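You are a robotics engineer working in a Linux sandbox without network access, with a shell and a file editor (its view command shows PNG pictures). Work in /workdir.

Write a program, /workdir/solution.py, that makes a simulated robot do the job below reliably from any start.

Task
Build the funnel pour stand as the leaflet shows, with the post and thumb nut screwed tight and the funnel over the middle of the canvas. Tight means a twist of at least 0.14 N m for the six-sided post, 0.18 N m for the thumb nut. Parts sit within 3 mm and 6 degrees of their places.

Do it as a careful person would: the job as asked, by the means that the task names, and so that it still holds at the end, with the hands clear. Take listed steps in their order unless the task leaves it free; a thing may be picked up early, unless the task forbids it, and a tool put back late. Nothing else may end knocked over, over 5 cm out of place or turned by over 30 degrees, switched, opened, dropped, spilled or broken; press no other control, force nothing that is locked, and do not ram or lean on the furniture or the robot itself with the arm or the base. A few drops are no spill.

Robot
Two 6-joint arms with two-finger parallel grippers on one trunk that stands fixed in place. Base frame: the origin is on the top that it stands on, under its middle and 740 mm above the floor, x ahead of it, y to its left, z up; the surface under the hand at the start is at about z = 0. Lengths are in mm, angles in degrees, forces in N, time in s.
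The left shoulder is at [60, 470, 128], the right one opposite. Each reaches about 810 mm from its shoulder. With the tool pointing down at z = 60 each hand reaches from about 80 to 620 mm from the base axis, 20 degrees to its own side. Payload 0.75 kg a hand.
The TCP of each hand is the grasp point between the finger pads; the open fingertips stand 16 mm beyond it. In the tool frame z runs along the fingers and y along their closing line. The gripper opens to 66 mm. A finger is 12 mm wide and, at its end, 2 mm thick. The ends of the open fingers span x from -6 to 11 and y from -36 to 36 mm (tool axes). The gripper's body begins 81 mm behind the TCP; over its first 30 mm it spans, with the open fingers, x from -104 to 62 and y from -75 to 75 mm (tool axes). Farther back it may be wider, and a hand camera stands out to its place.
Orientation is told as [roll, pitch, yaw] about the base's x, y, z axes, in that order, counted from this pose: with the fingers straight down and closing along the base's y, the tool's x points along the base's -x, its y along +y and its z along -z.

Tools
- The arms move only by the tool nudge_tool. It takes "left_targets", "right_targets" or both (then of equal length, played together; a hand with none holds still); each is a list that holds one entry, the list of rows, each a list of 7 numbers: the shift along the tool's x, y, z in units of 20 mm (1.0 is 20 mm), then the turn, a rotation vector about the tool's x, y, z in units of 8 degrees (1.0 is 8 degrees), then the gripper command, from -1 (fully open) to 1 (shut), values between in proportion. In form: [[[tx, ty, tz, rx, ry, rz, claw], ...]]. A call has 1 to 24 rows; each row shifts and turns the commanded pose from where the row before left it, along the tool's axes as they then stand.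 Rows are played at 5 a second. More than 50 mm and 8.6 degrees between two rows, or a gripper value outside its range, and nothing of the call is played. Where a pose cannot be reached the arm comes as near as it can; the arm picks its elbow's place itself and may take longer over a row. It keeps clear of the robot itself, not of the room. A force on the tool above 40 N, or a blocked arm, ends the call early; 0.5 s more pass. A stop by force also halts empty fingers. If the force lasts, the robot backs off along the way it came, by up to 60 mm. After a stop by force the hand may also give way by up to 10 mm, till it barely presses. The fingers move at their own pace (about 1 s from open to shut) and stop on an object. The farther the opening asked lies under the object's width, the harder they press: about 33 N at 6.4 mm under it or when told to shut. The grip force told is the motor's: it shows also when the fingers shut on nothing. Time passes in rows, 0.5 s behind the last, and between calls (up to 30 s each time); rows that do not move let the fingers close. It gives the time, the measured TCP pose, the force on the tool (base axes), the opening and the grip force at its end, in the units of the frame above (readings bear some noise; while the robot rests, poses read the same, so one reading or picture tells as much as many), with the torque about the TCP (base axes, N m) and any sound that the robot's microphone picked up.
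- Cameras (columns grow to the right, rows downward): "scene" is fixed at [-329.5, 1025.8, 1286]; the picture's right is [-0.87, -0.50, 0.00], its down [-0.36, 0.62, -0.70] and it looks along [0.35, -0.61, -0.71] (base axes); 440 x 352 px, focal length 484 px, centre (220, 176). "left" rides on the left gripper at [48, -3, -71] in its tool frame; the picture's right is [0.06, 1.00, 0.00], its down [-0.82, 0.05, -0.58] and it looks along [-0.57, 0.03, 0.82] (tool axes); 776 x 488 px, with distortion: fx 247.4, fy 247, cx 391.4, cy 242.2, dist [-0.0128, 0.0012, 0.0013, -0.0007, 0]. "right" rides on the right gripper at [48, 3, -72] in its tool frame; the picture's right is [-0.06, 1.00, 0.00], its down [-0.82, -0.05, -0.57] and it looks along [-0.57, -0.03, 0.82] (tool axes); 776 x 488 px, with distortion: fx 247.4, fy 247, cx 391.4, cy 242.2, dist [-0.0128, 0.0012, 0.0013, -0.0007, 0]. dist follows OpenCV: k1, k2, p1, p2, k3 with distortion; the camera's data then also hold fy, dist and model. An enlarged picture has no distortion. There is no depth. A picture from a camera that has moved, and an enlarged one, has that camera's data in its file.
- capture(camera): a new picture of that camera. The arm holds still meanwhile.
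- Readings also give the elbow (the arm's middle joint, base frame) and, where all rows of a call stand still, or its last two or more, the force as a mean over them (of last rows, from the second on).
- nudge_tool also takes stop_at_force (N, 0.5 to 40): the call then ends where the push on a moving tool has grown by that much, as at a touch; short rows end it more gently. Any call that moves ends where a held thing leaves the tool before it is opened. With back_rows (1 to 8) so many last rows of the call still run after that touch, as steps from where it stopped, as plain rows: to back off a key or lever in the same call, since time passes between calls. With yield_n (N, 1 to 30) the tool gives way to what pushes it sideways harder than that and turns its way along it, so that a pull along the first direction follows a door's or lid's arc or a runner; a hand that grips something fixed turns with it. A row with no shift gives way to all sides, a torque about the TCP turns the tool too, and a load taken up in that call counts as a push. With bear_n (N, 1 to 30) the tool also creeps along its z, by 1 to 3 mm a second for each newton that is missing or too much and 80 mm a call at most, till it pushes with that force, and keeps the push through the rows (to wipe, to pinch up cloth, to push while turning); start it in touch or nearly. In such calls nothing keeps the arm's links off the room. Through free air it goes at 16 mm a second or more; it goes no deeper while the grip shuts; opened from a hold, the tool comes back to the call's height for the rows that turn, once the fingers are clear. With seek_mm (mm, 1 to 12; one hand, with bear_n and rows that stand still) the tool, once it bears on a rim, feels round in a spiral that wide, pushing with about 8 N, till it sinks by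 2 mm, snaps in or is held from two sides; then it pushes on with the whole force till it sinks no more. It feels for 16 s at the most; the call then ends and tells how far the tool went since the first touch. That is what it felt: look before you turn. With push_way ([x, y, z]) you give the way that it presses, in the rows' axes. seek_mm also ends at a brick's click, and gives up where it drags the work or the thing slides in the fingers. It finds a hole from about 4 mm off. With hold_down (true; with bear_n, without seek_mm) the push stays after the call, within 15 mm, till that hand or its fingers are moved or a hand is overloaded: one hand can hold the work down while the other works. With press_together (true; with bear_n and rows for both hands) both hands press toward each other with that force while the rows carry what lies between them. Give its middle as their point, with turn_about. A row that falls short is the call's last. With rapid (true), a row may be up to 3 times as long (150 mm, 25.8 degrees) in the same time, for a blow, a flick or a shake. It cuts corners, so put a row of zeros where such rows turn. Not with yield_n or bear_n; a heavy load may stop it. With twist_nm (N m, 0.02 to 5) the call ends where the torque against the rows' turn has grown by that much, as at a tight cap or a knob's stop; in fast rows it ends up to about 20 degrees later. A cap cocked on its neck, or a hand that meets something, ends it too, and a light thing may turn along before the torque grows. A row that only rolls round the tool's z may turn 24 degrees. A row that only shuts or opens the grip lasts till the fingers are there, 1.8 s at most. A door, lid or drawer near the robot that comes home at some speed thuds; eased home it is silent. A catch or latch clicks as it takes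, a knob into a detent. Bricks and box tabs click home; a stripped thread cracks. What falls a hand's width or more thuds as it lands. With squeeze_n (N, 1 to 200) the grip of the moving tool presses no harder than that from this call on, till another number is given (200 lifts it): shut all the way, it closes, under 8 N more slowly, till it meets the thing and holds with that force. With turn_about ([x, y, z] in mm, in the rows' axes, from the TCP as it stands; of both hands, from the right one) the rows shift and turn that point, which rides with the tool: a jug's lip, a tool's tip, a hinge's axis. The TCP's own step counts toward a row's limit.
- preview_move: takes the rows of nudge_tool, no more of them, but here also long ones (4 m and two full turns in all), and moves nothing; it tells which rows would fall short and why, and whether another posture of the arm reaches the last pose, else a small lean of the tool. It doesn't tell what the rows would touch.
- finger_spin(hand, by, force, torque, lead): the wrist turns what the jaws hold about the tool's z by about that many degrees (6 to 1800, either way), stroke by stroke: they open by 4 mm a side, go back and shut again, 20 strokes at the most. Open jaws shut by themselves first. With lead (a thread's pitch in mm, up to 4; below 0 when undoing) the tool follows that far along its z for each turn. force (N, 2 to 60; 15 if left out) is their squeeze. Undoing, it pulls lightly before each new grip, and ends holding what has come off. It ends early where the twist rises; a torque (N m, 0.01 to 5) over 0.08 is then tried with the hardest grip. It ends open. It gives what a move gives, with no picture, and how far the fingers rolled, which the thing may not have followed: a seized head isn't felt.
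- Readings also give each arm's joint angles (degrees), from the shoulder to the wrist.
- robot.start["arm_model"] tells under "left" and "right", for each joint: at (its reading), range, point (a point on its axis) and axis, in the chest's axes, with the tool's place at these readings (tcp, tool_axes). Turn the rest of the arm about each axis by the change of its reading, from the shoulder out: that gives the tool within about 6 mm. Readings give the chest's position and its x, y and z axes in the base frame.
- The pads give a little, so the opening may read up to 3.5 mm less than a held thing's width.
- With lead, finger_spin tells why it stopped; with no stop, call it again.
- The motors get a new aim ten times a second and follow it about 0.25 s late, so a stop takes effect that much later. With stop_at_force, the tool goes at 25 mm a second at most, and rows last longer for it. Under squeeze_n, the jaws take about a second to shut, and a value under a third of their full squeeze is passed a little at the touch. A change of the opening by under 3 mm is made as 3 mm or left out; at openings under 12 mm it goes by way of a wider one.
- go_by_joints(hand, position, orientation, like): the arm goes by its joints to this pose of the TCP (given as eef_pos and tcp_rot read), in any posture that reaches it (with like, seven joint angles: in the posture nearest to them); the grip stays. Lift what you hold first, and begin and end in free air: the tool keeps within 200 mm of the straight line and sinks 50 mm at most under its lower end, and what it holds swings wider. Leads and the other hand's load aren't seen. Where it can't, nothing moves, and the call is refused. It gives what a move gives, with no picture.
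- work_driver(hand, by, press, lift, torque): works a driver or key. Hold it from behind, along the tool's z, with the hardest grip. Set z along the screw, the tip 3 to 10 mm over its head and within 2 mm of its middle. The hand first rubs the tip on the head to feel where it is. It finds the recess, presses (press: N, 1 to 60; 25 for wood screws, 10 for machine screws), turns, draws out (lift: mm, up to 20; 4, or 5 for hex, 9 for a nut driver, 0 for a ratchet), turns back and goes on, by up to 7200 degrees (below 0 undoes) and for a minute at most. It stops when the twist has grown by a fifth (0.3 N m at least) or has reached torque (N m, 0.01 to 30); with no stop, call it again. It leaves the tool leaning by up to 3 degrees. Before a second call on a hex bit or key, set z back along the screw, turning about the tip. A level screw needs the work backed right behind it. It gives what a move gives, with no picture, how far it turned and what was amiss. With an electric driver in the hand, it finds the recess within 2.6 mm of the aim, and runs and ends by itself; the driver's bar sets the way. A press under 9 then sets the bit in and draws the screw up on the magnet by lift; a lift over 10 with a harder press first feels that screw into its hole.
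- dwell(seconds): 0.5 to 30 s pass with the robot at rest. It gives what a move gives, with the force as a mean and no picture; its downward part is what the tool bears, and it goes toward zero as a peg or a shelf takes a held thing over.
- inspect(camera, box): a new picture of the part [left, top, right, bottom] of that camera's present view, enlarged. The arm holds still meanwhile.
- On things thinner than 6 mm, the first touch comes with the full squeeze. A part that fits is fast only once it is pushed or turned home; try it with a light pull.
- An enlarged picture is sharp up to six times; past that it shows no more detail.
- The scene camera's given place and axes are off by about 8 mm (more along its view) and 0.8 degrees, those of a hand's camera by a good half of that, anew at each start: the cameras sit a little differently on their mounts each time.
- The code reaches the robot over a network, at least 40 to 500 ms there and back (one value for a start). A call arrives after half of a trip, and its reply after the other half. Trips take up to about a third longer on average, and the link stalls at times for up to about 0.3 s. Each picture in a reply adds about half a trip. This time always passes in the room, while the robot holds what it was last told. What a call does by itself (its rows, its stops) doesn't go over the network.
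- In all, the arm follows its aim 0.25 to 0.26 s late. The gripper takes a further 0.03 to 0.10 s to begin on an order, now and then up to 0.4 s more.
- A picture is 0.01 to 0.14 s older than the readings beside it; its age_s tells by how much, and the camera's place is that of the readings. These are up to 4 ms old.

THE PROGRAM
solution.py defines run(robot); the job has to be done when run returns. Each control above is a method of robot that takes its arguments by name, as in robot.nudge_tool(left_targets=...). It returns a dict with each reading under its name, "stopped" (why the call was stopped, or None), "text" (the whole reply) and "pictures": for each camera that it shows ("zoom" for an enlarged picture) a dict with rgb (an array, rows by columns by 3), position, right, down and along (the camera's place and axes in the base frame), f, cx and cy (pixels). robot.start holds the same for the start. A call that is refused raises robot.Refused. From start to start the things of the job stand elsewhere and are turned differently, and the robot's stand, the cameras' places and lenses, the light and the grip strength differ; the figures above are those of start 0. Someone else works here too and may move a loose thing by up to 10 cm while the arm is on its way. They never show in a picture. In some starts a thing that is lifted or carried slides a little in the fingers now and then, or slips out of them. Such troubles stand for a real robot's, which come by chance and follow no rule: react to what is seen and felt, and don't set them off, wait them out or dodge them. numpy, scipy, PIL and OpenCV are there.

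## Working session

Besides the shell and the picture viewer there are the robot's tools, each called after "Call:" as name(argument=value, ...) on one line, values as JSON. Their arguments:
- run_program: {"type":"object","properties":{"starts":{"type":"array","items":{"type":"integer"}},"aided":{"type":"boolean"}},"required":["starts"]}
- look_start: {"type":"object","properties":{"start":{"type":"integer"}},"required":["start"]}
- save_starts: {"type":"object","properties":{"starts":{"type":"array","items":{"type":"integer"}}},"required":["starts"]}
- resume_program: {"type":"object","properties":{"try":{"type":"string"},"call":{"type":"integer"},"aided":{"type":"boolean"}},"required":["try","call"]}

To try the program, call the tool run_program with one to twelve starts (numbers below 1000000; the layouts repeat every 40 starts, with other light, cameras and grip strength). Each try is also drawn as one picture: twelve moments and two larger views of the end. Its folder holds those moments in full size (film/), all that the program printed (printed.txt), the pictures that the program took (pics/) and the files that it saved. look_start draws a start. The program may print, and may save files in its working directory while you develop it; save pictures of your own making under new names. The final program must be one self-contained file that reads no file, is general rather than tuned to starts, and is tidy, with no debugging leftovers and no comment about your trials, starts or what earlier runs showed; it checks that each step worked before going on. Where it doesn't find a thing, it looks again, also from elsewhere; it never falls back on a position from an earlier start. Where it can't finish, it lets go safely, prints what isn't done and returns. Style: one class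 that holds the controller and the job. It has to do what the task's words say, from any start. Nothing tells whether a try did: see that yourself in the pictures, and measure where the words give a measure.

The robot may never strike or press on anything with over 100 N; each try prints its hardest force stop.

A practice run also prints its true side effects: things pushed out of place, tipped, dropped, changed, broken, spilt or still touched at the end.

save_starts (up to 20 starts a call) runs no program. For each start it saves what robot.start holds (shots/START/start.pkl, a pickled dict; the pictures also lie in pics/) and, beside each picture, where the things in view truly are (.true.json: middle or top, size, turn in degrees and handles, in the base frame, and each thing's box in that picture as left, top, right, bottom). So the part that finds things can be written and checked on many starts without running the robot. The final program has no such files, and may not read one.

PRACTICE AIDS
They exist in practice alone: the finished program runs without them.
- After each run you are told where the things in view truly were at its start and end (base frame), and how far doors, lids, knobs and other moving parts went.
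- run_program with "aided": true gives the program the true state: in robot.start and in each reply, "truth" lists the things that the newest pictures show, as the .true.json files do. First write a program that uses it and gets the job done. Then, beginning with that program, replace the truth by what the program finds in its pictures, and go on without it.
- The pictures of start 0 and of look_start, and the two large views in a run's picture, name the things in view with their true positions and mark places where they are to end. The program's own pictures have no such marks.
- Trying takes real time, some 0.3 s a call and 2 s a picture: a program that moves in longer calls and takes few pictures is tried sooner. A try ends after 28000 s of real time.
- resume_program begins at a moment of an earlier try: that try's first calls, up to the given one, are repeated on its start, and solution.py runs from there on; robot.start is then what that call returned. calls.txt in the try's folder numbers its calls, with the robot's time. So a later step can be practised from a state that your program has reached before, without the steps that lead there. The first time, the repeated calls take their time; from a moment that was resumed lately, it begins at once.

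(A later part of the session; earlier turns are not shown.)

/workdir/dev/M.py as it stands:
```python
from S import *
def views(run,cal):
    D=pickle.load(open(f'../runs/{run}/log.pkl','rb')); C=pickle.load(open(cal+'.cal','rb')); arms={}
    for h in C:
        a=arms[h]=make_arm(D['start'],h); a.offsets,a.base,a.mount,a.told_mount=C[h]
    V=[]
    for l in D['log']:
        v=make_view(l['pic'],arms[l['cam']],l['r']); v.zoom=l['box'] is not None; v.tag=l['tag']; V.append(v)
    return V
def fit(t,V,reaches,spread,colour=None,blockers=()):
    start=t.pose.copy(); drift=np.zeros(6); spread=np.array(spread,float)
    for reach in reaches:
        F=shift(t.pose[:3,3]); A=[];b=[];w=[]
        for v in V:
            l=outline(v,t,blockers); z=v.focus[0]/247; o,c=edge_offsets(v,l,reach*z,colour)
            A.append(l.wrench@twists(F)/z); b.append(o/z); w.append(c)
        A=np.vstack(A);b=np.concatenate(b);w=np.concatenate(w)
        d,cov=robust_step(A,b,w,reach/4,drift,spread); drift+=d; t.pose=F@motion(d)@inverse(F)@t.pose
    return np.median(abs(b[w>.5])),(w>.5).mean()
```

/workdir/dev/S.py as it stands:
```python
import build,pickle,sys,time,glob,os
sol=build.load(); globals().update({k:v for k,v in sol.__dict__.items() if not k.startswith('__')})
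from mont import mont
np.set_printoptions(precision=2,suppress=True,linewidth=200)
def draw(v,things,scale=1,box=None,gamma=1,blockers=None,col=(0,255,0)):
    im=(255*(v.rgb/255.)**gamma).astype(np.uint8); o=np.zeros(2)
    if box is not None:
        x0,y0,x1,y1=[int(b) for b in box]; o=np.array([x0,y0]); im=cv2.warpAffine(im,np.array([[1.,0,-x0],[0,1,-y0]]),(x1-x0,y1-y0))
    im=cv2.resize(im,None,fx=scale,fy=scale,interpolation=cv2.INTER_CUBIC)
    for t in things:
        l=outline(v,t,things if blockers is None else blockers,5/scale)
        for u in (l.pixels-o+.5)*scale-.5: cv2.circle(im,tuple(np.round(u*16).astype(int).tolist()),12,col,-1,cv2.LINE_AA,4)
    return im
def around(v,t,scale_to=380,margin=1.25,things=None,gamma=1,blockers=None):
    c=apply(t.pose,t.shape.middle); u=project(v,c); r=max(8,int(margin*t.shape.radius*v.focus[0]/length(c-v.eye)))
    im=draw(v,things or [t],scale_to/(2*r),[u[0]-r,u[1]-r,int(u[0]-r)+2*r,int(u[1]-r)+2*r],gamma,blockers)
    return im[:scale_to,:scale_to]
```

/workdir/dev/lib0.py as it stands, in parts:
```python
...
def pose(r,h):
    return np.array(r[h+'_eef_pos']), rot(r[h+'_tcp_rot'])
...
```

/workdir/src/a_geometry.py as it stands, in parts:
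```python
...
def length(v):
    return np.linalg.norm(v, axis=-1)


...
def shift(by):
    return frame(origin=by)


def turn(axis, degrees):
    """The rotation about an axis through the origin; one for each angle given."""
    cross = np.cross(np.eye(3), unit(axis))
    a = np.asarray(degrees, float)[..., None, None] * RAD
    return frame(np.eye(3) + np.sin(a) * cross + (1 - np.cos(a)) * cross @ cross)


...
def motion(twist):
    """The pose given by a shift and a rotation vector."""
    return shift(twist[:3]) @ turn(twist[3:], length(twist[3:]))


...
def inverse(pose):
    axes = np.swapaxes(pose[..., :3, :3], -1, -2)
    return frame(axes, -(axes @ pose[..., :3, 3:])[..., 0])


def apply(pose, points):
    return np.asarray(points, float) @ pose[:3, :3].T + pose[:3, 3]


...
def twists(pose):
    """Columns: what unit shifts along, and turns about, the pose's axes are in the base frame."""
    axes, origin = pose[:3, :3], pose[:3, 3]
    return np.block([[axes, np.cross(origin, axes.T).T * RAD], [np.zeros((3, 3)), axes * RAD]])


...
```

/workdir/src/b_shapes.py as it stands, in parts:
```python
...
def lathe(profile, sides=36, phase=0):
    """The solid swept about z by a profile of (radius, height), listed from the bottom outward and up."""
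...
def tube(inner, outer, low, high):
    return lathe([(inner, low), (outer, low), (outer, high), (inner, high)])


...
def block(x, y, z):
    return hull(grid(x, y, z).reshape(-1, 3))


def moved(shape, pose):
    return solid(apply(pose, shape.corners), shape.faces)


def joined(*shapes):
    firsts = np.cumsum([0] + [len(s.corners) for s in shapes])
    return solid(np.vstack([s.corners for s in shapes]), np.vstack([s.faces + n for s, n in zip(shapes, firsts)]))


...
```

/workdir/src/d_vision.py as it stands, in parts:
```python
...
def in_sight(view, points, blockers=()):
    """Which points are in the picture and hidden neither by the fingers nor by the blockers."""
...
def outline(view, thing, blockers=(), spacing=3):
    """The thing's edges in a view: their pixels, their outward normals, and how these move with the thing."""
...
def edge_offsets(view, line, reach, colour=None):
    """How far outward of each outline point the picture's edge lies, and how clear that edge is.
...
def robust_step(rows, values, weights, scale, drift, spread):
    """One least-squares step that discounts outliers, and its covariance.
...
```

View /workdir/pics/a.png

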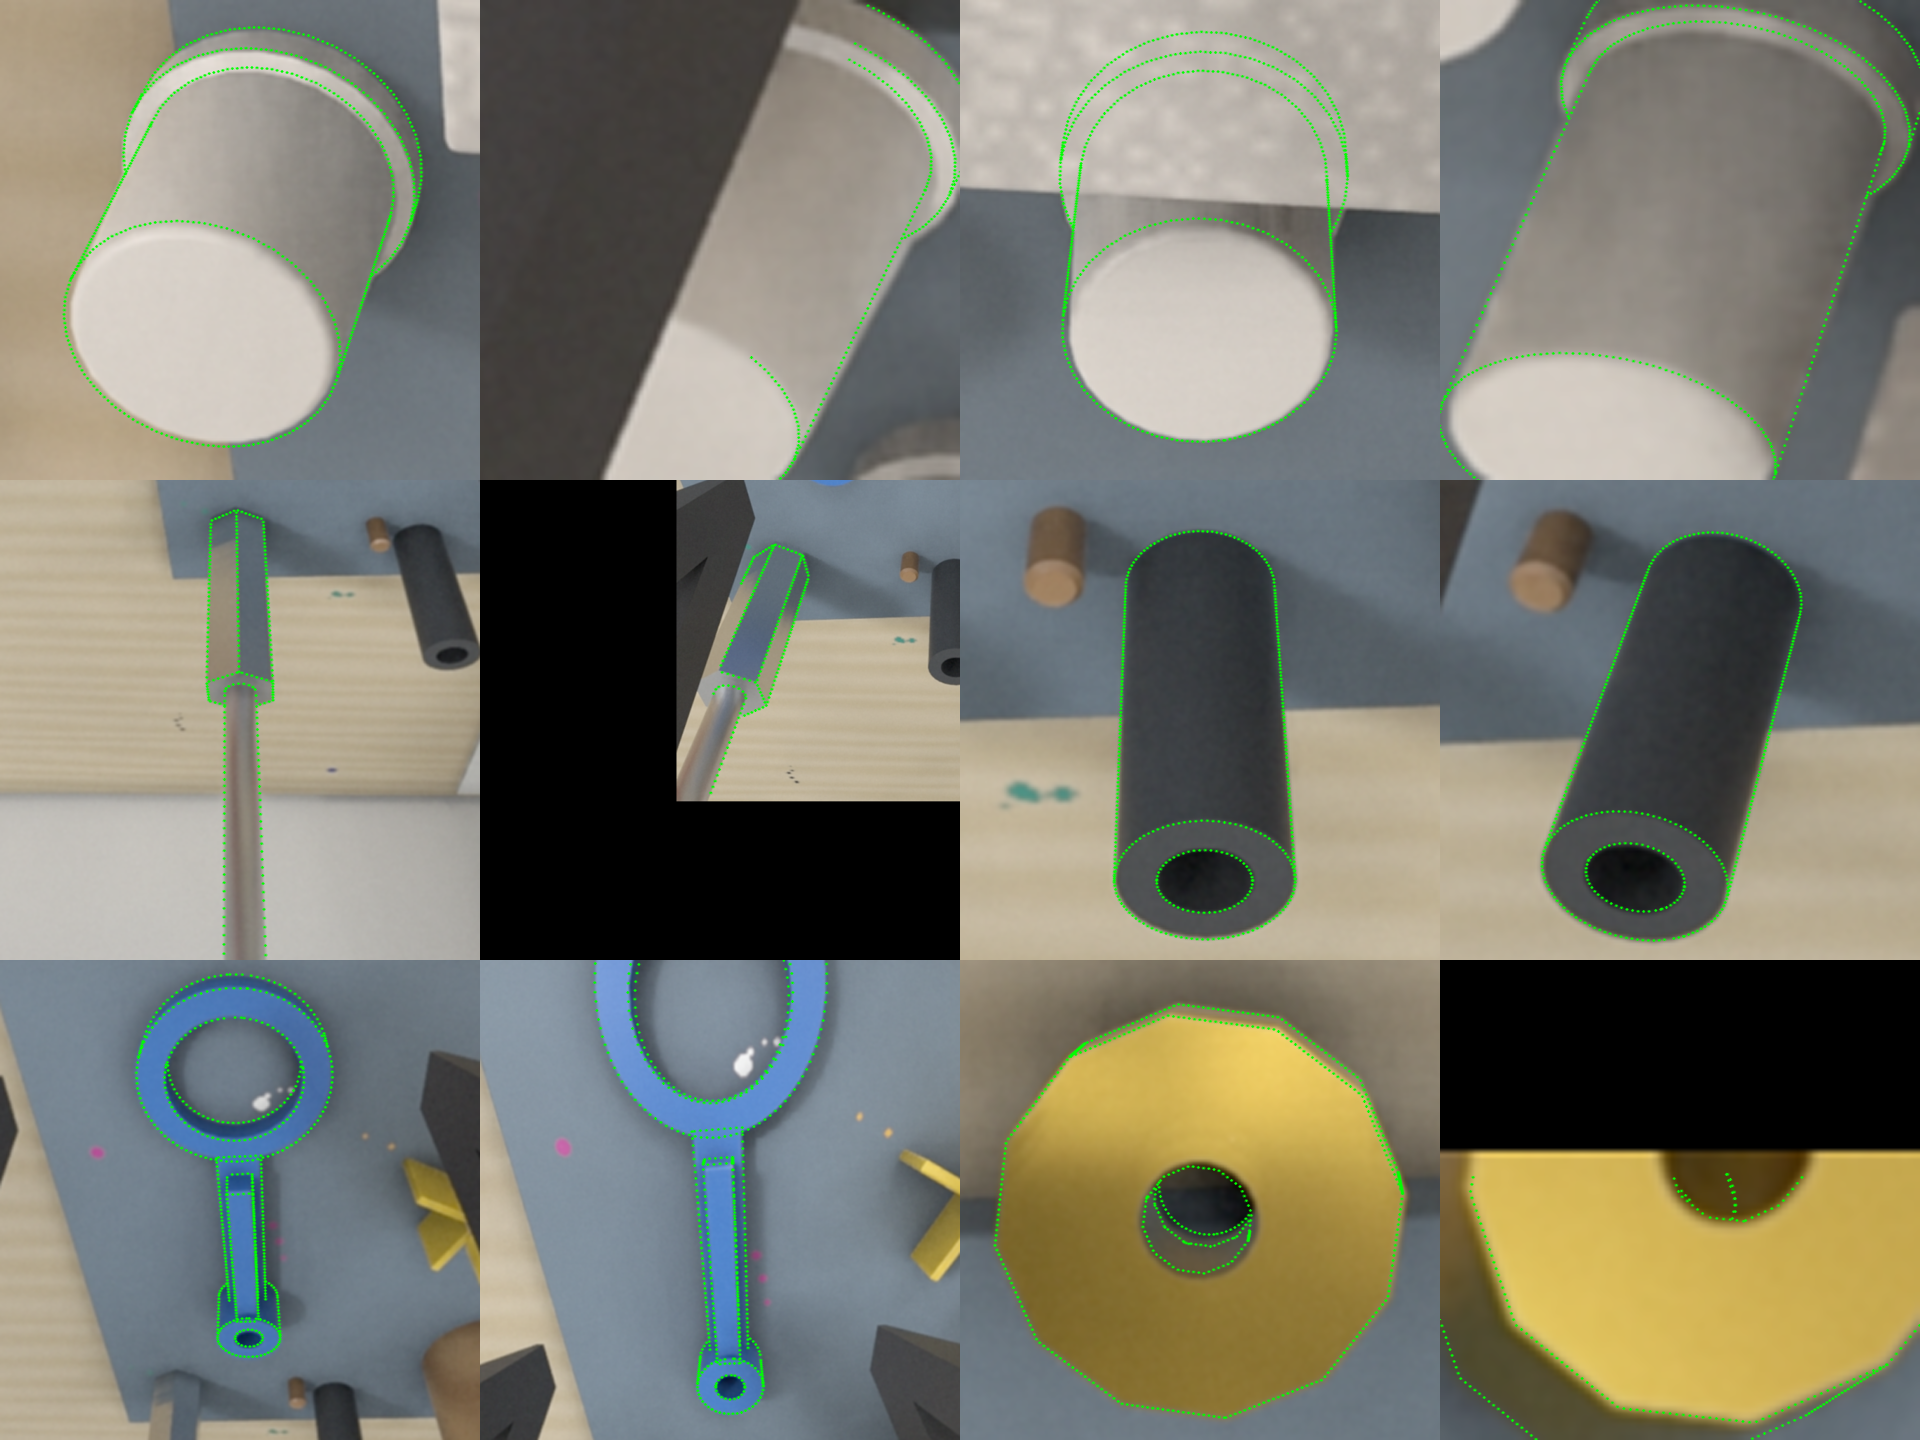

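View /workdir/pics/b.png

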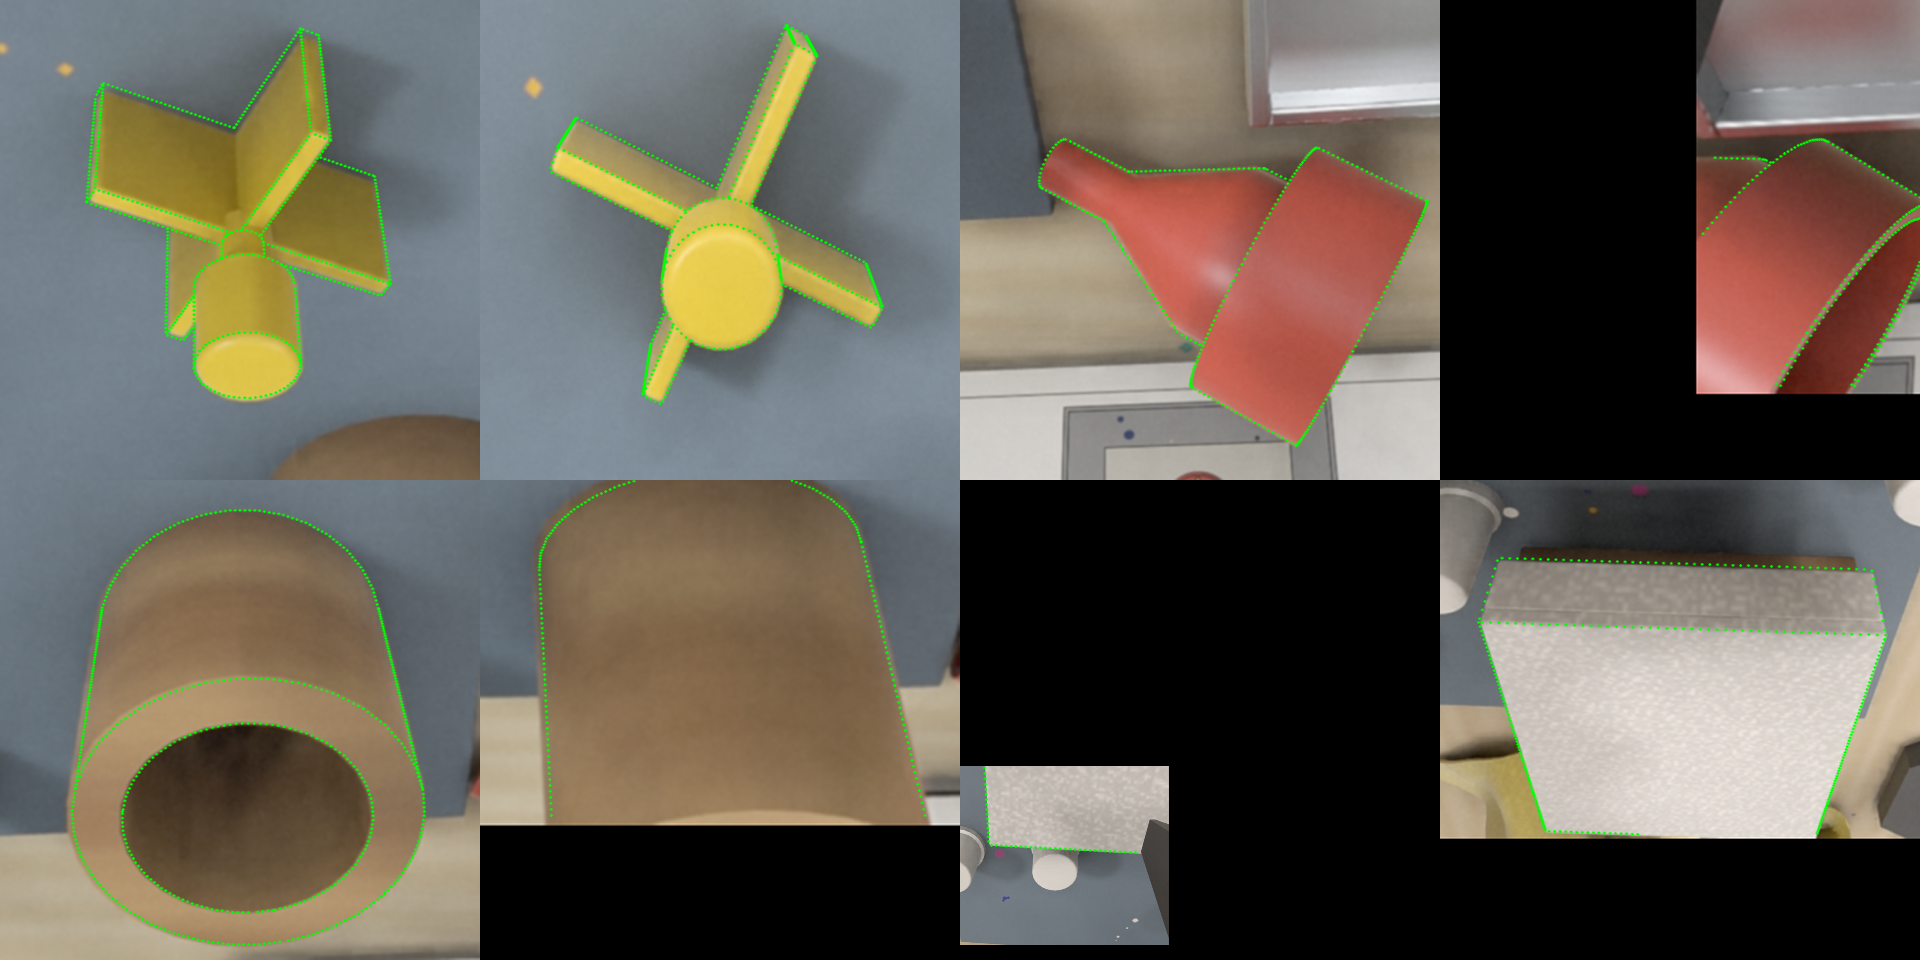

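```bash
cd /workdir/dev; cat >> M.py <<'E'
def fitdims(make,dims,t,V,spread,reaches=(2,1.5,1,1,1),blockers=(),ds=1.0):
    names=list(dims); x=np.array([dims[k] for k in names],float); x0=x.copy(); drift=np.zeros(6)
    for reach in reaches:
        t.shape=make(**dict(zip(names,x))); F=shift(t.pose[:3,3]); A=[];b=[];w=[]
        alt=[Record(shape=make(**dict(zip(names,x+0.05*e))),pose=t.pose) for e in np.eye(len(x))]
        for v in V:
            l=outline(v,t,blockers)
            if len(l.pixels)<5: continue
            z=v.focus[0]/247; o,c=edge_offsets(v,l,reach*z); cols=[]
            for a in alt:
                m=outline(v,a,blockers,0.3); d,j=cKDTree(m.pixels).query(l.pixels); cols.append(np.where(d<0.6,dot(m.pixels[j]-l.pixels,l.normals)/0.05,0))
            A.append(np.c_[l.wrench@twists(F),np.array(cols).T]/z); b.append(o/z); w.append(c*(z**2 if z>1.2 else 0.3))
        A=np.vstack(A);b=np.concatenate(b);w=np.concatenate(w)
        d,cov=robust_step(A,b,w*.05,reach/4,np.r_[drift,x-x0],np.r_[spread,[ds]*len(x)]); drift+=d[:6]; x+=d[6:]; t.pose=F@motion(d[:6])@inverse(F)@t.pose
    t.shape=make(**dict(zip(names,x)))
    print(t.name,' '.join(f'{k}={a:.2f}±{s:.2f}' for k,a,s in zip(names,x,np.sqrt(np.diag(cov))[6:])),'res %.2f'%np.median(abs(b[w>.1])),t.pose[:3,3])
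E
cat > t14.py <<'E'
from M import *
V=views('005_start39','007_start39'); W=views('007_start39','007_start39'); Zs=[v for v in V if v.zoom]
def th(n,c,yaw,tilt=None):
    s=SHAPES.get(n,HOLDER); R=turn(Z,yaw) if tilt is None else tilt@turn(Z,yaw)
    return Record(shape=s,pose=shift(c)@R@shift(-s.middle),name=n)
def go(t,make,dims,free=False):
    c=apply(t.pose,t.shape.middle); vs=[v for v in V if length(v.eye-c)<260 and in_sight(v,c[None])[0]]+[v for v in W if length(v.eye-c)<260 and in_sight(v,c[None])[0]][::2]
    sp=[5,5,3,10,10,20] if free else [5,5,.2,.01,.01,10]
    fit(t,vs,[4,3,2],sp); fitdims(make,dims,t,vs,sp)
go(th('riser',[358,174,21],0),lambda R,f,r,top,c: lathe([(0,0),(R,0),(R,f),(r,f),(top,30-c),(top-c,30),(0,30)]),dict(R=14,f=4,r=12,top=12,c=.6))
go(th('post',[405,-335,81.5],0),lambda R,h,r,s,t: joined(rod(R,0,h,6),lathe([(0,h),(r,h),(r,s),(t,s+1),(t,151),(0,151)],20)),dict(R=12,h=69,r=5,s=136,t=4))
go(th('sleeve',[416,-262,31],0),lambda r,R,h:tube(r,R,0,h),dict(r=5.3,R=10,h=50))
go(th('ring arm',[285,-300,16],180),lambda r,R,H,ri,ro,h,L,b,bh,w,e,rh: joined(tube(r,R,0,H),moved(tube(ri,ro,0,h),shift(L*X)),block((10,79),(-b,b),(0,bh)),block((10,e),(-w,w),(bh,rh))),dict(r=5.3,R=12,H=20,ri=20,ro=28,h=10,L=105,b=7,bh=10,w=4,e=72,rh=20))
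go(th('nut',[183,-232,11],5,turn(Y,-29)),lambda r,R,h,b: joined(lathe([(r,h),(R,h),(R,15),(r,15)],12),tube(r,b,0,h)),dict(r=4.2,R=15,h=5,b=8),1)
go(th('divider',[288,-225,27.5],-119),lambda L,w,h,s,k,R,H: joined(block((-L,L),(-w,w),(0,h)),block((-w,w),(-L,L),(0,h)),lathe([(0,h),(s,h),(s,k),(R,k),(R,H),(0,H)],24)),dict(L=23.5,w=1.5,h=21,s=3,k=29,R=7,H=43))
go(th('funnel',[439,-111,20],0,turn(Z,68)@turn(Y,66)),lambda r,a,R,b,c,C,i,H: lathe([(4,0),(r,0),(r,a),(R,b),(R,c),(C,c),(C,H),(i,H),(i,53),(17.5,53),(17.5,42),(4,16)]),dict(r=6,a=16,R=19.5,b=42,c=50,C=28,i=25,H=74),1)
go(th('holder',[390,-195,34],0),lambda r,R,h:tube(r,R,0,h),dict(r=21,R=29,h=56))
E
time python3 t14.py
```

```text
riser R=14.07±0.03 f=4.58±0.05 r=12.35±0.03 top=11.57±0.02 c=0.07±0.03 res 0.22 [358.9  174.08   5.87]
post R=12.03±0.03 h=67.23±0.16 r=4.94±0.03 s=136.18±0.19 t=3.54±0.13 res 0.17 [ 405.22 -334.89    7.35]Traceback (most recent call last):
  File "/workdir/dev/t14.py", line 12, in <module>
    go(th('sleeve',[416,-262,31],0),lambda r,R,h:tube(r,R,0,h),dict(r=5.3,R=10,h=50))
    ~~^^^^^^^^^^^^^^^^^^^^^^^^^^^^^^^^^^^^^^^^^^^^^^^^^^^^^^^^^^^^^^^^^^^^^^^^^^^^^^^
  File "/workdir/dev/t14.py", line 9, in go
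    fit(t,vs,[4,3,2],sp); fitdims(make,dims,t,vs,sp)
                          ~~~~~~~^^^^^^^^^^^^^^^^^^^
  File "/workdir/dev/M.py", line 23, in fitdims
    t.shape=make(**dict(zip(names,x))); F=shift(t.pose[:3,3]); A=[];b=[];w=[]
            ~~~~^^^^^^^^^^^^^^^^^^^^^^
  File "/workdir/dev/t14.py", line 12, in <lambda>
    go(th('sleeve',[416,-262,31],0),lambda r,R,h:tube(r,R,0,h),dict(r=5.3,R=10,h=50))
                                                 ~~~~^^^^^^^^^
  File "/workdir/dev/_sol.py", line 229, in tube
    return lathe([(inner, low), (outer, low), (outer, high), (inner, high)])
  File "/workdir/dev/_sol.py", line 219, in lathe
    for low, high in zip(rings, rings[1:] + rings[:1] * (profile[0][0] > 0)):
                                            ~~~~~~~~~~^~~~~~~~~~~~~~~~~~~~~
TypeError: can't multiply sequence by non-int of type 'numpy.bool'

real	0m4.282s
user	0m7.314s
sys	0m0.443s
```

```bash
cd /workdir; ls -la . src dev runs; wc -l src/*.py
```

```text
.:
total 40
drwxr-xr-x  8 agent agent 4096 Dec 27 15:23 .
drwxr-xr-x 22 root  root  4096 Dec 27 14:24 ..
drwxr-xr-x  3 agent agent 4096 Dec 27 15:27 dev
drwxr-xr-x  2 agent agent 4096 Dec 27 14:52 pics
drwxr-xr-x 14 agent agent 4096 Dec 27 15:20 runs
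drwxr-xr-x 42 agent agent 4096 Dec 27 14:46 shots
-rw-r--r--  1 agent agent 1744 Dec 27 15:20 solution.py
drwxr-xr-x  2 agent agent 4096 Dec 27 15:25 src
drwxr-xr-x  3 agent agent 4096 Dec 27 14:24 start0

dev:
total 572
drwxr-xr-x 3 agent agent   4096 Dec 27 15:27 .
drwxr-xr-x 8 agent agent   4096 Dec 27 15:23 ..
-rw-r--r-- 1 agent agent 204621 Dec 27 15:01 007_start2.ba
-rw-r--r-- 1 agent agent   1259 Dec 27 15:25 007_start2.cal
-rw-r--r-- 1 agent agent  21447 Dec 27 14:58 007_start2.poses
-rw-r--r-- 1 agent agent 208949 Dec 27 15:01 007_start39.ba
-rw-r--r-- 1 agent agent   1259 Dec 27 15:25 007_start39.cal
-rw-r--r-- 1 agent agent  21447 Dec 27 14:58 007_start39.poses
-rw-r--r-- 1 agent agent   2246 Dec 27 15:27 M.py
-rw-r--r-- 1 agent agent   1155 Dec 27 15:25 S.py
drwxr-xr-x 2 agent agent   4096 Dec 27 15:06 __pycache__
-rw-r--r-- 1 agent agent    479 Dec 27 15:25 build.py
-rw-r--r-- 1 agent agent   1357 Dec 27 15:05 kin.py
-rw-r--r-- 1 agent agent   2535 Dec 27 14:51 lib0.py
-rw-r--r-- 1 agent agent    573 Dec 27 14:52 mont.py
-rw-r--r-- 1 agent agent    585 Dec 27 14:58 t1.py
-rw-r--r-- 1 agent agent    598 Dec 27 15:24 t10.py
-rw-r--r-- 1 agent agent   1669 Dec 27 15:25 t11.py
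-rw-r--r-- 1 agent agent   1088 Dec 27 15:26 t12.py
-rw-r--r-- 1 agent agent   1172 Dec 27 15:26 t13.py
-rw-r--r-- 1 agent agent   1908 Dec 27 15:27 t14.py
-rw-r--r-- 1 agent agent   3801 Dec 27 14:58 t2.py
-rw-r--r-- 1 agent agent    775 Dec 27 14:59 t3.py
-rw-r--r-- 1 agent agent   6481 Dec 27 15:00 t4.py
-rw-r--r-- 1 agent agent   1770 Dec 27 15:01 t5.py
-rw-r--r-- 1 agent agent    981 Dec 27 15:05 t6.py
-rw-r--r-- 1 agent agent    966 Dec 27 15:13 t7.py
-rw-r--r-- 1 agent agent    598 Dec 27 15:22 t8.py
-rw-r--r-- 1 agent agent    706 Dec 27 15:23 t9.py
-rw-r--r-- 1 agent agent    312 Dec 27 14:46 truth.py
-rw-r--r-- 1 agent agent   4545 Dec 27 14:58 vis.py

runs:
total 56
drwxr-xr-x 14 agent agent 4096 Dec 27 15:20 .
drwxr-xr-x  8 agent agent 4096 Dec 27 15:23 ..
drwxr-xr-x  4 agent agent 4096 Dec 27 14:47 003_start0
drwxr-xr-x  4 agent agent 4096 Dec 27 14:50 004_start39
drwxr-xr-x  4 agent agent 4096 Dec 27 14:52 005_start39
drwxr-xr-x  4 agent agent 4096 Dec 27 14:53 006_start1
drwxr-xr-x  4 agent agent 4096 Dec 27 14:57 007_start2
drwxr-xr-x  4 agent agent 4096 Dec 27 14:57 007_start39
drwxr-xr-x  4 agent agent 4096 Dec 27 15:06 008_start5
drwxr-xr-x  4 agent agent 4096 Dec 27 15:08 009_start5
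drwxr-xr-x  4 agent agent 4096 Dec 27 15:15 010_start5
drwxr-xr-x  4 agent agent 4096 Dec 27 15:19 011_start5
drwxr-xr-x  4 agent agent 4096 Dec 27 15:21 012_start39
drwxr-xr-x  4 agent agent 4096 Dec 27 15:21 012_start5

src:
total 36
drwxr-xr-x 2 agent agent 4096 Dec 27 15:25 .
drwxr-xr-x 8 agent agent 4096 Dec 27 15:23 ..
-rw-r--r-- 1 agent agent 6497 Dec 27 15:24 a_geometry.py
-rw-r--r-- 1 agent agent 4980 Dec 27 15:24 b_shapes.py
-rw-r--r-- 1 agent agent 1845 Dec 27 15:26 c_parts.py
-rw-r--r-- 1 agent agent 6457 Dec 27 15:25 d_vision.py
  187 src/a_geometry.py
  109 src/b_shapes.py
   32 src/c_parts.py
  140 src/d_vision.py
  468 total
```

```bash
cd /workdir; cat src/a_geometry.py src/b_shapes.py
```

```text
"""Builds the funnel pour stand with two arms, guided by the hand cameras.

Lengths are in mm, angles in degrees, forces in N. A pose is a 4 x 4 matrix.
"""
from types import SimpleNamespace as Record

import cv2
import numpy as np
from scipy.spatial import ConvexHull, cKDTree
from scipy.spatial.transform import Rotation

X, Y, Z = np.eye(3)
RAD = np.pi / 180


# ---------------------------------------------------------------- rigid motions

def length(v):
    return np.linalg.norm(v, axis=-1)


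def unit(v):
    v = np.asarray(v, float)
    return v / np.maximum(length(v), 1e-12)[..., None]


def dot(a, b):
    return np.einsum("...i,...i->...", a, b)


def angle(a, b):
    return np.arccos(np.clip(dot(unit(a), unit(b)), -1, 1)) / RAD


def wrap(degrees, period=360):
    return (degrees + period / 2) % period - period / 2


def heading(v):
    return np.arctan2(v[..., 1], v[..., 0]) / RAD


def frame(axes=np.eye(3), origin=(0, 0, 0)):
    axes, origin = np.asarray(axes, float), np.asarray(origin, float)
    pose = np.zeros(np.broadcast_shapes(axes.shape[:-2], origin.shape[:-1]) + (4, 4))
    pose[..., :3, :3], pose[..., :3, 3], pose[..., 3, 3] = axes, origin, 1
    return pose


def shift(by):
    return frame(origin=by)


def turn(axis, degrees):
    """The rotation about an axis through the origin; one for each angle given."""
    cross = np.cross(np.eye(3), unit(axis))
    a = np.asarray(degrees, float)[..., None, None] * RAD
    return frame(np.eye(3) + np.sin(a) * cross + (1 - np.cos(a)) * cross @ cross)


def turn_about(point, axis, degrees):
    return shift(point) @ turn(axis, degrees) @ shift(-np.asarray(point))


def swing(a, b):
    """The least rotation that takes direction a to direction b."""
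    return turn(np.cross(a, b), angle(a, b))


def motion(twist):
    """The pose given by a shift and a rotation vector."""
    return shift(twist[:3]) @ turn(twist[3:], length(twist[3:]))


def twist_of(pose):
    return np.r_[pose[:3, 3], Rotation.from_matrix(pose[:3, :3]).as_rotvec(degrees=True)]


def inverse(pose):
    axes = np.swapaxes(pose[..., :3, :3], -1, -2)
    return frame(axes, -(axes @ pose[..., :3, 3:])[..., 0])


def apply(pose, points):
    return np.asarray(points, float) @ pose[:3, :3].T + pose[:3, 3]


def between(a, b, share):
    """The pose that lies the given share of the way from a to b."""
    return a @ motion(twist_of(inverse(a) @ b) * share)


def twists(pose):
    """Columns: what unit shifts along, and turns about, the pose's axes are in the base frame."""
    axes, origin = pose[:3, :3], pose[:3, 3]
    return np.block([[axes, np.cross(origin, axes.T).T * RAD], [np.zeros((3, 3)), axes * RAD]])


def steps(low, high, size):
    return np.arange(low, high + size / 2, size)


def grid(*axes):
    return np.stack(np.meshgrid(*axes, indexing="ij"), -1)


# ---------------------------------------------------------------- arms

DOWN = turn(Y, 180)
JOINTS = [0, 1, 3, 4, 5, 6]
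PLAY = np.array([0.2, 0.6, 0.42, 0.25, 0.3, 0.25])


def read_pose(reply, hand):
    axes = Rotation.from_euler("xyz", reply[hand + "_tcp_rot"], degrees=True).as_matrix()
    return frame(axes, reply[hand + "_eef_pos"]) @ DOWN


def camera_pose(picture):
    axes = np.array([picture["right"], picture["down"], picture["along"]]).T
    return frame(Rotation.from_matrix(axes).as_matrix(), picture["position"])


def make_arm(start, hand):
    """An arm's measures, its errors (none known yet) and its state."""
    model = start["arm_model"][hand]
    _, shoulder, elbow, _, wrist, _ = np.array(model["point"])[JOINTS]
    tcp, upper = np.array(model["tcp"]), elbow - shoulder
    sense = np.array([1, 1, 1, 1, 1, 1] if model["axis"][0][2] > 0 else [-1, 1, 1, -1, 1, -1])
    mount = inverse(read_pose(start, hand)) @ camera_pose(start["pictures"][hand])
    return Record(
        hand=hand, side=np.sign(shoulder[1]), sense=sense, shoulder=shoulder + start["chest position"],
        links=length(np.array([upper, wrist - elbow, tcp - wrist])),
        crank=np.arctan2(length(upper[:2]), upper[2]) / RAD - model["at"][1],
        limits=np.sort(np.array(model["range"])[JOINTS] * sense[:, None]),
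        told_mount=mount, mount=mount, base=np.eye(4), offsets=np.zeros(6), tint=np.zeros(2),
        q=np.zeros(6), play=np.zeros(6), gap=66.0, claw=-1.0, held=None, grip=np.eye(4))


def link_poses(arm, q):
    """The frames of the six joints and of the tool, for the angles q."""
    q = np.moveaxis(np.asarray(q, float), -1, 0)
    waist = shift(arm.shoulder) @ turn(Z, q[0])
    upper = waist @ turn(Y, q[1] + arm.crank)
    fore = upper @ shift(arm.links[0] * Z) @ turn(Y, q[2] - arm.crank)
    roll = fore @ shift(arm.links[1] * Z) @ turn(Z, q[3])
    wrist = roll @ turn(Y, q[4])
    flange = wrist @ turn(Z, q[5])
    return waist, upper, fore, roll, wrist, flange, flange @ shift(arm.links[2] * Z)


def told_tool(arm, q):
    return link_poses(arm, q)[-1]


def told_joints(arm, pose):
    """The joint angles at which the tool reads the given pose or poses."""
    upper, fore, hand = arm.links
    wrist = pose[..., :3, 3] - hand * pose[..., :3, 2] - arm.shoulder
    span = length(wrist)
    bend = np.arccos(np.clip((span ** 2 - upper ** 2 - fore ** 2) / (2 * upper * fore), -1, 1))
    lean = (np.arctan2(length(wrist[..., :2]), wrist[..., 2])
            - np.arctan2(fore * np.sin(bend), upper + fore * np.cos(bend)))
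    rest = turn(Y, -(lean + bend) / RAD) @ turn(Z, -heading(wrist)) @ pose
    return np.stack([heading(wrist), lean / RAD - arm.crank, bend / RAD + arm.crank, heading(rest[..., :3, 2]),
                     angle(rest[..., :3, 2], Z), heading(rest[..., 2, :3] * [-1, 1, 1])], -1)


def true_tool(arm, q):
    return arm.base @ told_tool(arm, q + arm.offsets)


def joints_for(arm, pose):
    """The joint readings at which the tool truly stands at the given pose or poses."""
    return told_joints(arm, inverse(arm.base) @ pose) - arm.offsets


def leeway(arm, q):
    """Degrees left before a joint's limit, the stretched elbow or the straight wrist."""
    bend = np.minimum(q[..., 2], q[..., 2] + arm.offsets[2]) - arm.crank
    ends = np.minimum(q - arm.limits[:, 0], arm.limits[:, 1] - q).min(-1)
    return np.minimum(ends, np.minimum(bend - 15, q[..., 4] - 10))


def tool_pose(point, yaw=0, lean=0, toward=0):
    """The tool turned by yaw from its home, then leant so that its tips point toward a heading."""
    return shift(point) @ turn(turn(Z, toward)[:3, 1], -lean) @ turn(Z, yaw) @ DOWN


# ---------------------------------------------------------------- shapes

def solid(corners, faces):
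    """A closed triangle mesh with its creases, ready for outlines and lines of sight."""
    corners, faces = np.asarray(corners, float), np.asarray(faces)
    a, b, c = corners[faces.T]
    normals = np.cross(b - a, c - a)
    real = length(normals) > 1e-9
    faces, normals = faces[real], unit(normals[real])
    sharing = {}
    for number, face in enumerate(faces):
        for k in range(3):
            sharing.setdefault(tuple(sorted((face[k], face[k - 1]))), []).append(number)
    ends, sides = (np.array(x) for x in zip(*sharing.items()))
    fold = angle(*normals[sides.T])
    middle = (corners.min(0) + corners.max(0)) / 2
    return Record(corners=corners, faces=faces, normals=normals, a=a[real], ab=(b - a)[real], ac=(c - a)[real],
                  ends=corners[ends[fold > 0.3]], sides=sides[fold > 0.3], sharp=fold[fold > 0.3] > 35,
                  middle=middle, radius=length(corners - middle).max())


def lathe(profile, sides=36, phase=0):
    """The solid swept about z by a profile of (radius, height), listed from the bottom outward and up."""
    around = turn(Z, phase + np.arange(sides) * 360 / sides)[:, :3, 0]
    corners, rings = [], []
    for radius, height in profile:
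        rings.append(len(corners) + np.arange(sides) * (radius > 0))
        corners += list(radius * around + height * Z) if radius else [height * Z]
    faces = []
    for low, high in zip(rings, rings[1:] + rings[:1] * (profile[0][0] > 0)):
        faces += list(zip(low, np.roll(low, -1), np.roll(high, -1))) + list(zip(low, np.roll(high, -1), high))
    return solid(corners, faces)


def rod(radius, low, high, sides=36, phase=0):
    return lathe([(0, low), (radius, low), (radius, high), (0, high)], sides, phase)


def tube(inner, outer, low, high):
    return lathe([(inner, low), (outer, low), (outer, high), (inner, high)])


def hull(points):
    points = np.asarray(points, float)
    skin = ConvexHull(points)
    a, b, c = points[skin.simplices.T]
    outward = dot(np.cross(b - a, c - a), skin.equations[:, :3]) > 0
    return solid(points, np.where(outward[:, None], skin.simplices, skin.simplices[:, ::-1]))


def block(x, y, z):
    return hull(grid(x, y, z).reshape(-1, 3))


def moved(shape, pose):
    return solid(apply(pose, shape.corners), shape.faces)


def joined(*shapes):
    firsts = np.cumsum([0] + [len(s.corners) for s in shapes])
    return solid(np.vstack([s.corners for s in shapes]), np.vstack([s.faces + n for s, n in zip(shapes, firsts)]))


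def hides(shape, eye, points):
    """Which points lie behind the shape, seen from the eye; all in the shape's frame."""
    rays, hidden = points - eye, np.zeros(len(points), bool)
    near = length(np.cross(unit(rays), shape.middle - eye)) < shape.radius
    if near.any():
        front = dot(shape.normals, eye - shape.a) > 0
        origin, ab, ac, rays = eye - shape.a[front], shape.ab[front], shape.ac[front], rays[near]
        plane = np.cross(ac, ab)
        with np.errstate(all="ignore"):
            scale = 1 / (rays @ plane.T)
            u, v = rays @ np.cross(ac, origin).T * scale, rays @ np.cross(origin, ab).T * scale
            share = -dot(origin, plane) * scale
            hidden[near] = ((np.minimum(u, v) > -1e-6) & (u + v < 1 + 1e-6) & (share > 0)
                            & ((1 - share) * length(rays)[:, None] > 0.3)).any(1)
    return hidden


def visible_edges(shape, eye, spacing):
    """Points on the edges in sight, the way across each edge, and whether it is on the silhouette."""
    front = (dot(shape.normals, eye - shape.a) > 0)[shape.sides]
    limb = front[:, 0] != front[:, 1]
    used = np.flatnonzero(limb | front[:, 0] & shape.sharp)
    first, last = shape.ends[used, 0], shape.ends[used, 1]
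    run = np.r_[0, np.cumsum(length(last - first))]
    at = np.arange(spacing / 2, run[-1], spacing)
    edge = np.searchsorted(run, at) - 1
    along = unit(last - first)[edge]
    points = first[edge] + along * (at - run[edge])[:, None]
    across = unit(np.cross(along, points - eye))
    across *= np.where(dot(across, shape.normals[shape.sides[used[edge]]].sum(1)) < 0, -1, 1)[:, None]
    limb = limb[used[edge]]
    seen = ~hides(shape, eye, points + 0.05 * across * limb[:, None])
    points, across, limb = points[seen], across[seen], limb[seen]
    return points, across, limb & ~hides(shape, eye, eye + 9 * (points + 0.7 * across - eye))


def skin_points(shape, spacing=4):
    """Points that cover the shape's surface about that far apart."""
    points = []
    for a, ab, ac in zip(shape.a, shape.ab, shape.ac):
        u, v = grid(*(np.linspace(0, 1, 2 + int(length(side) / spacing * 1.5)) for side in (ab, ac))).reshape(-1, 2).T
        points.append((a + u[:, None] * ab + v[:, None] * ac)[u + v < 1.001])
    points = np.vstack(points)
    return points[np.unique(np.round(points / spacing), axis=0, return_index=True)[1]]
```

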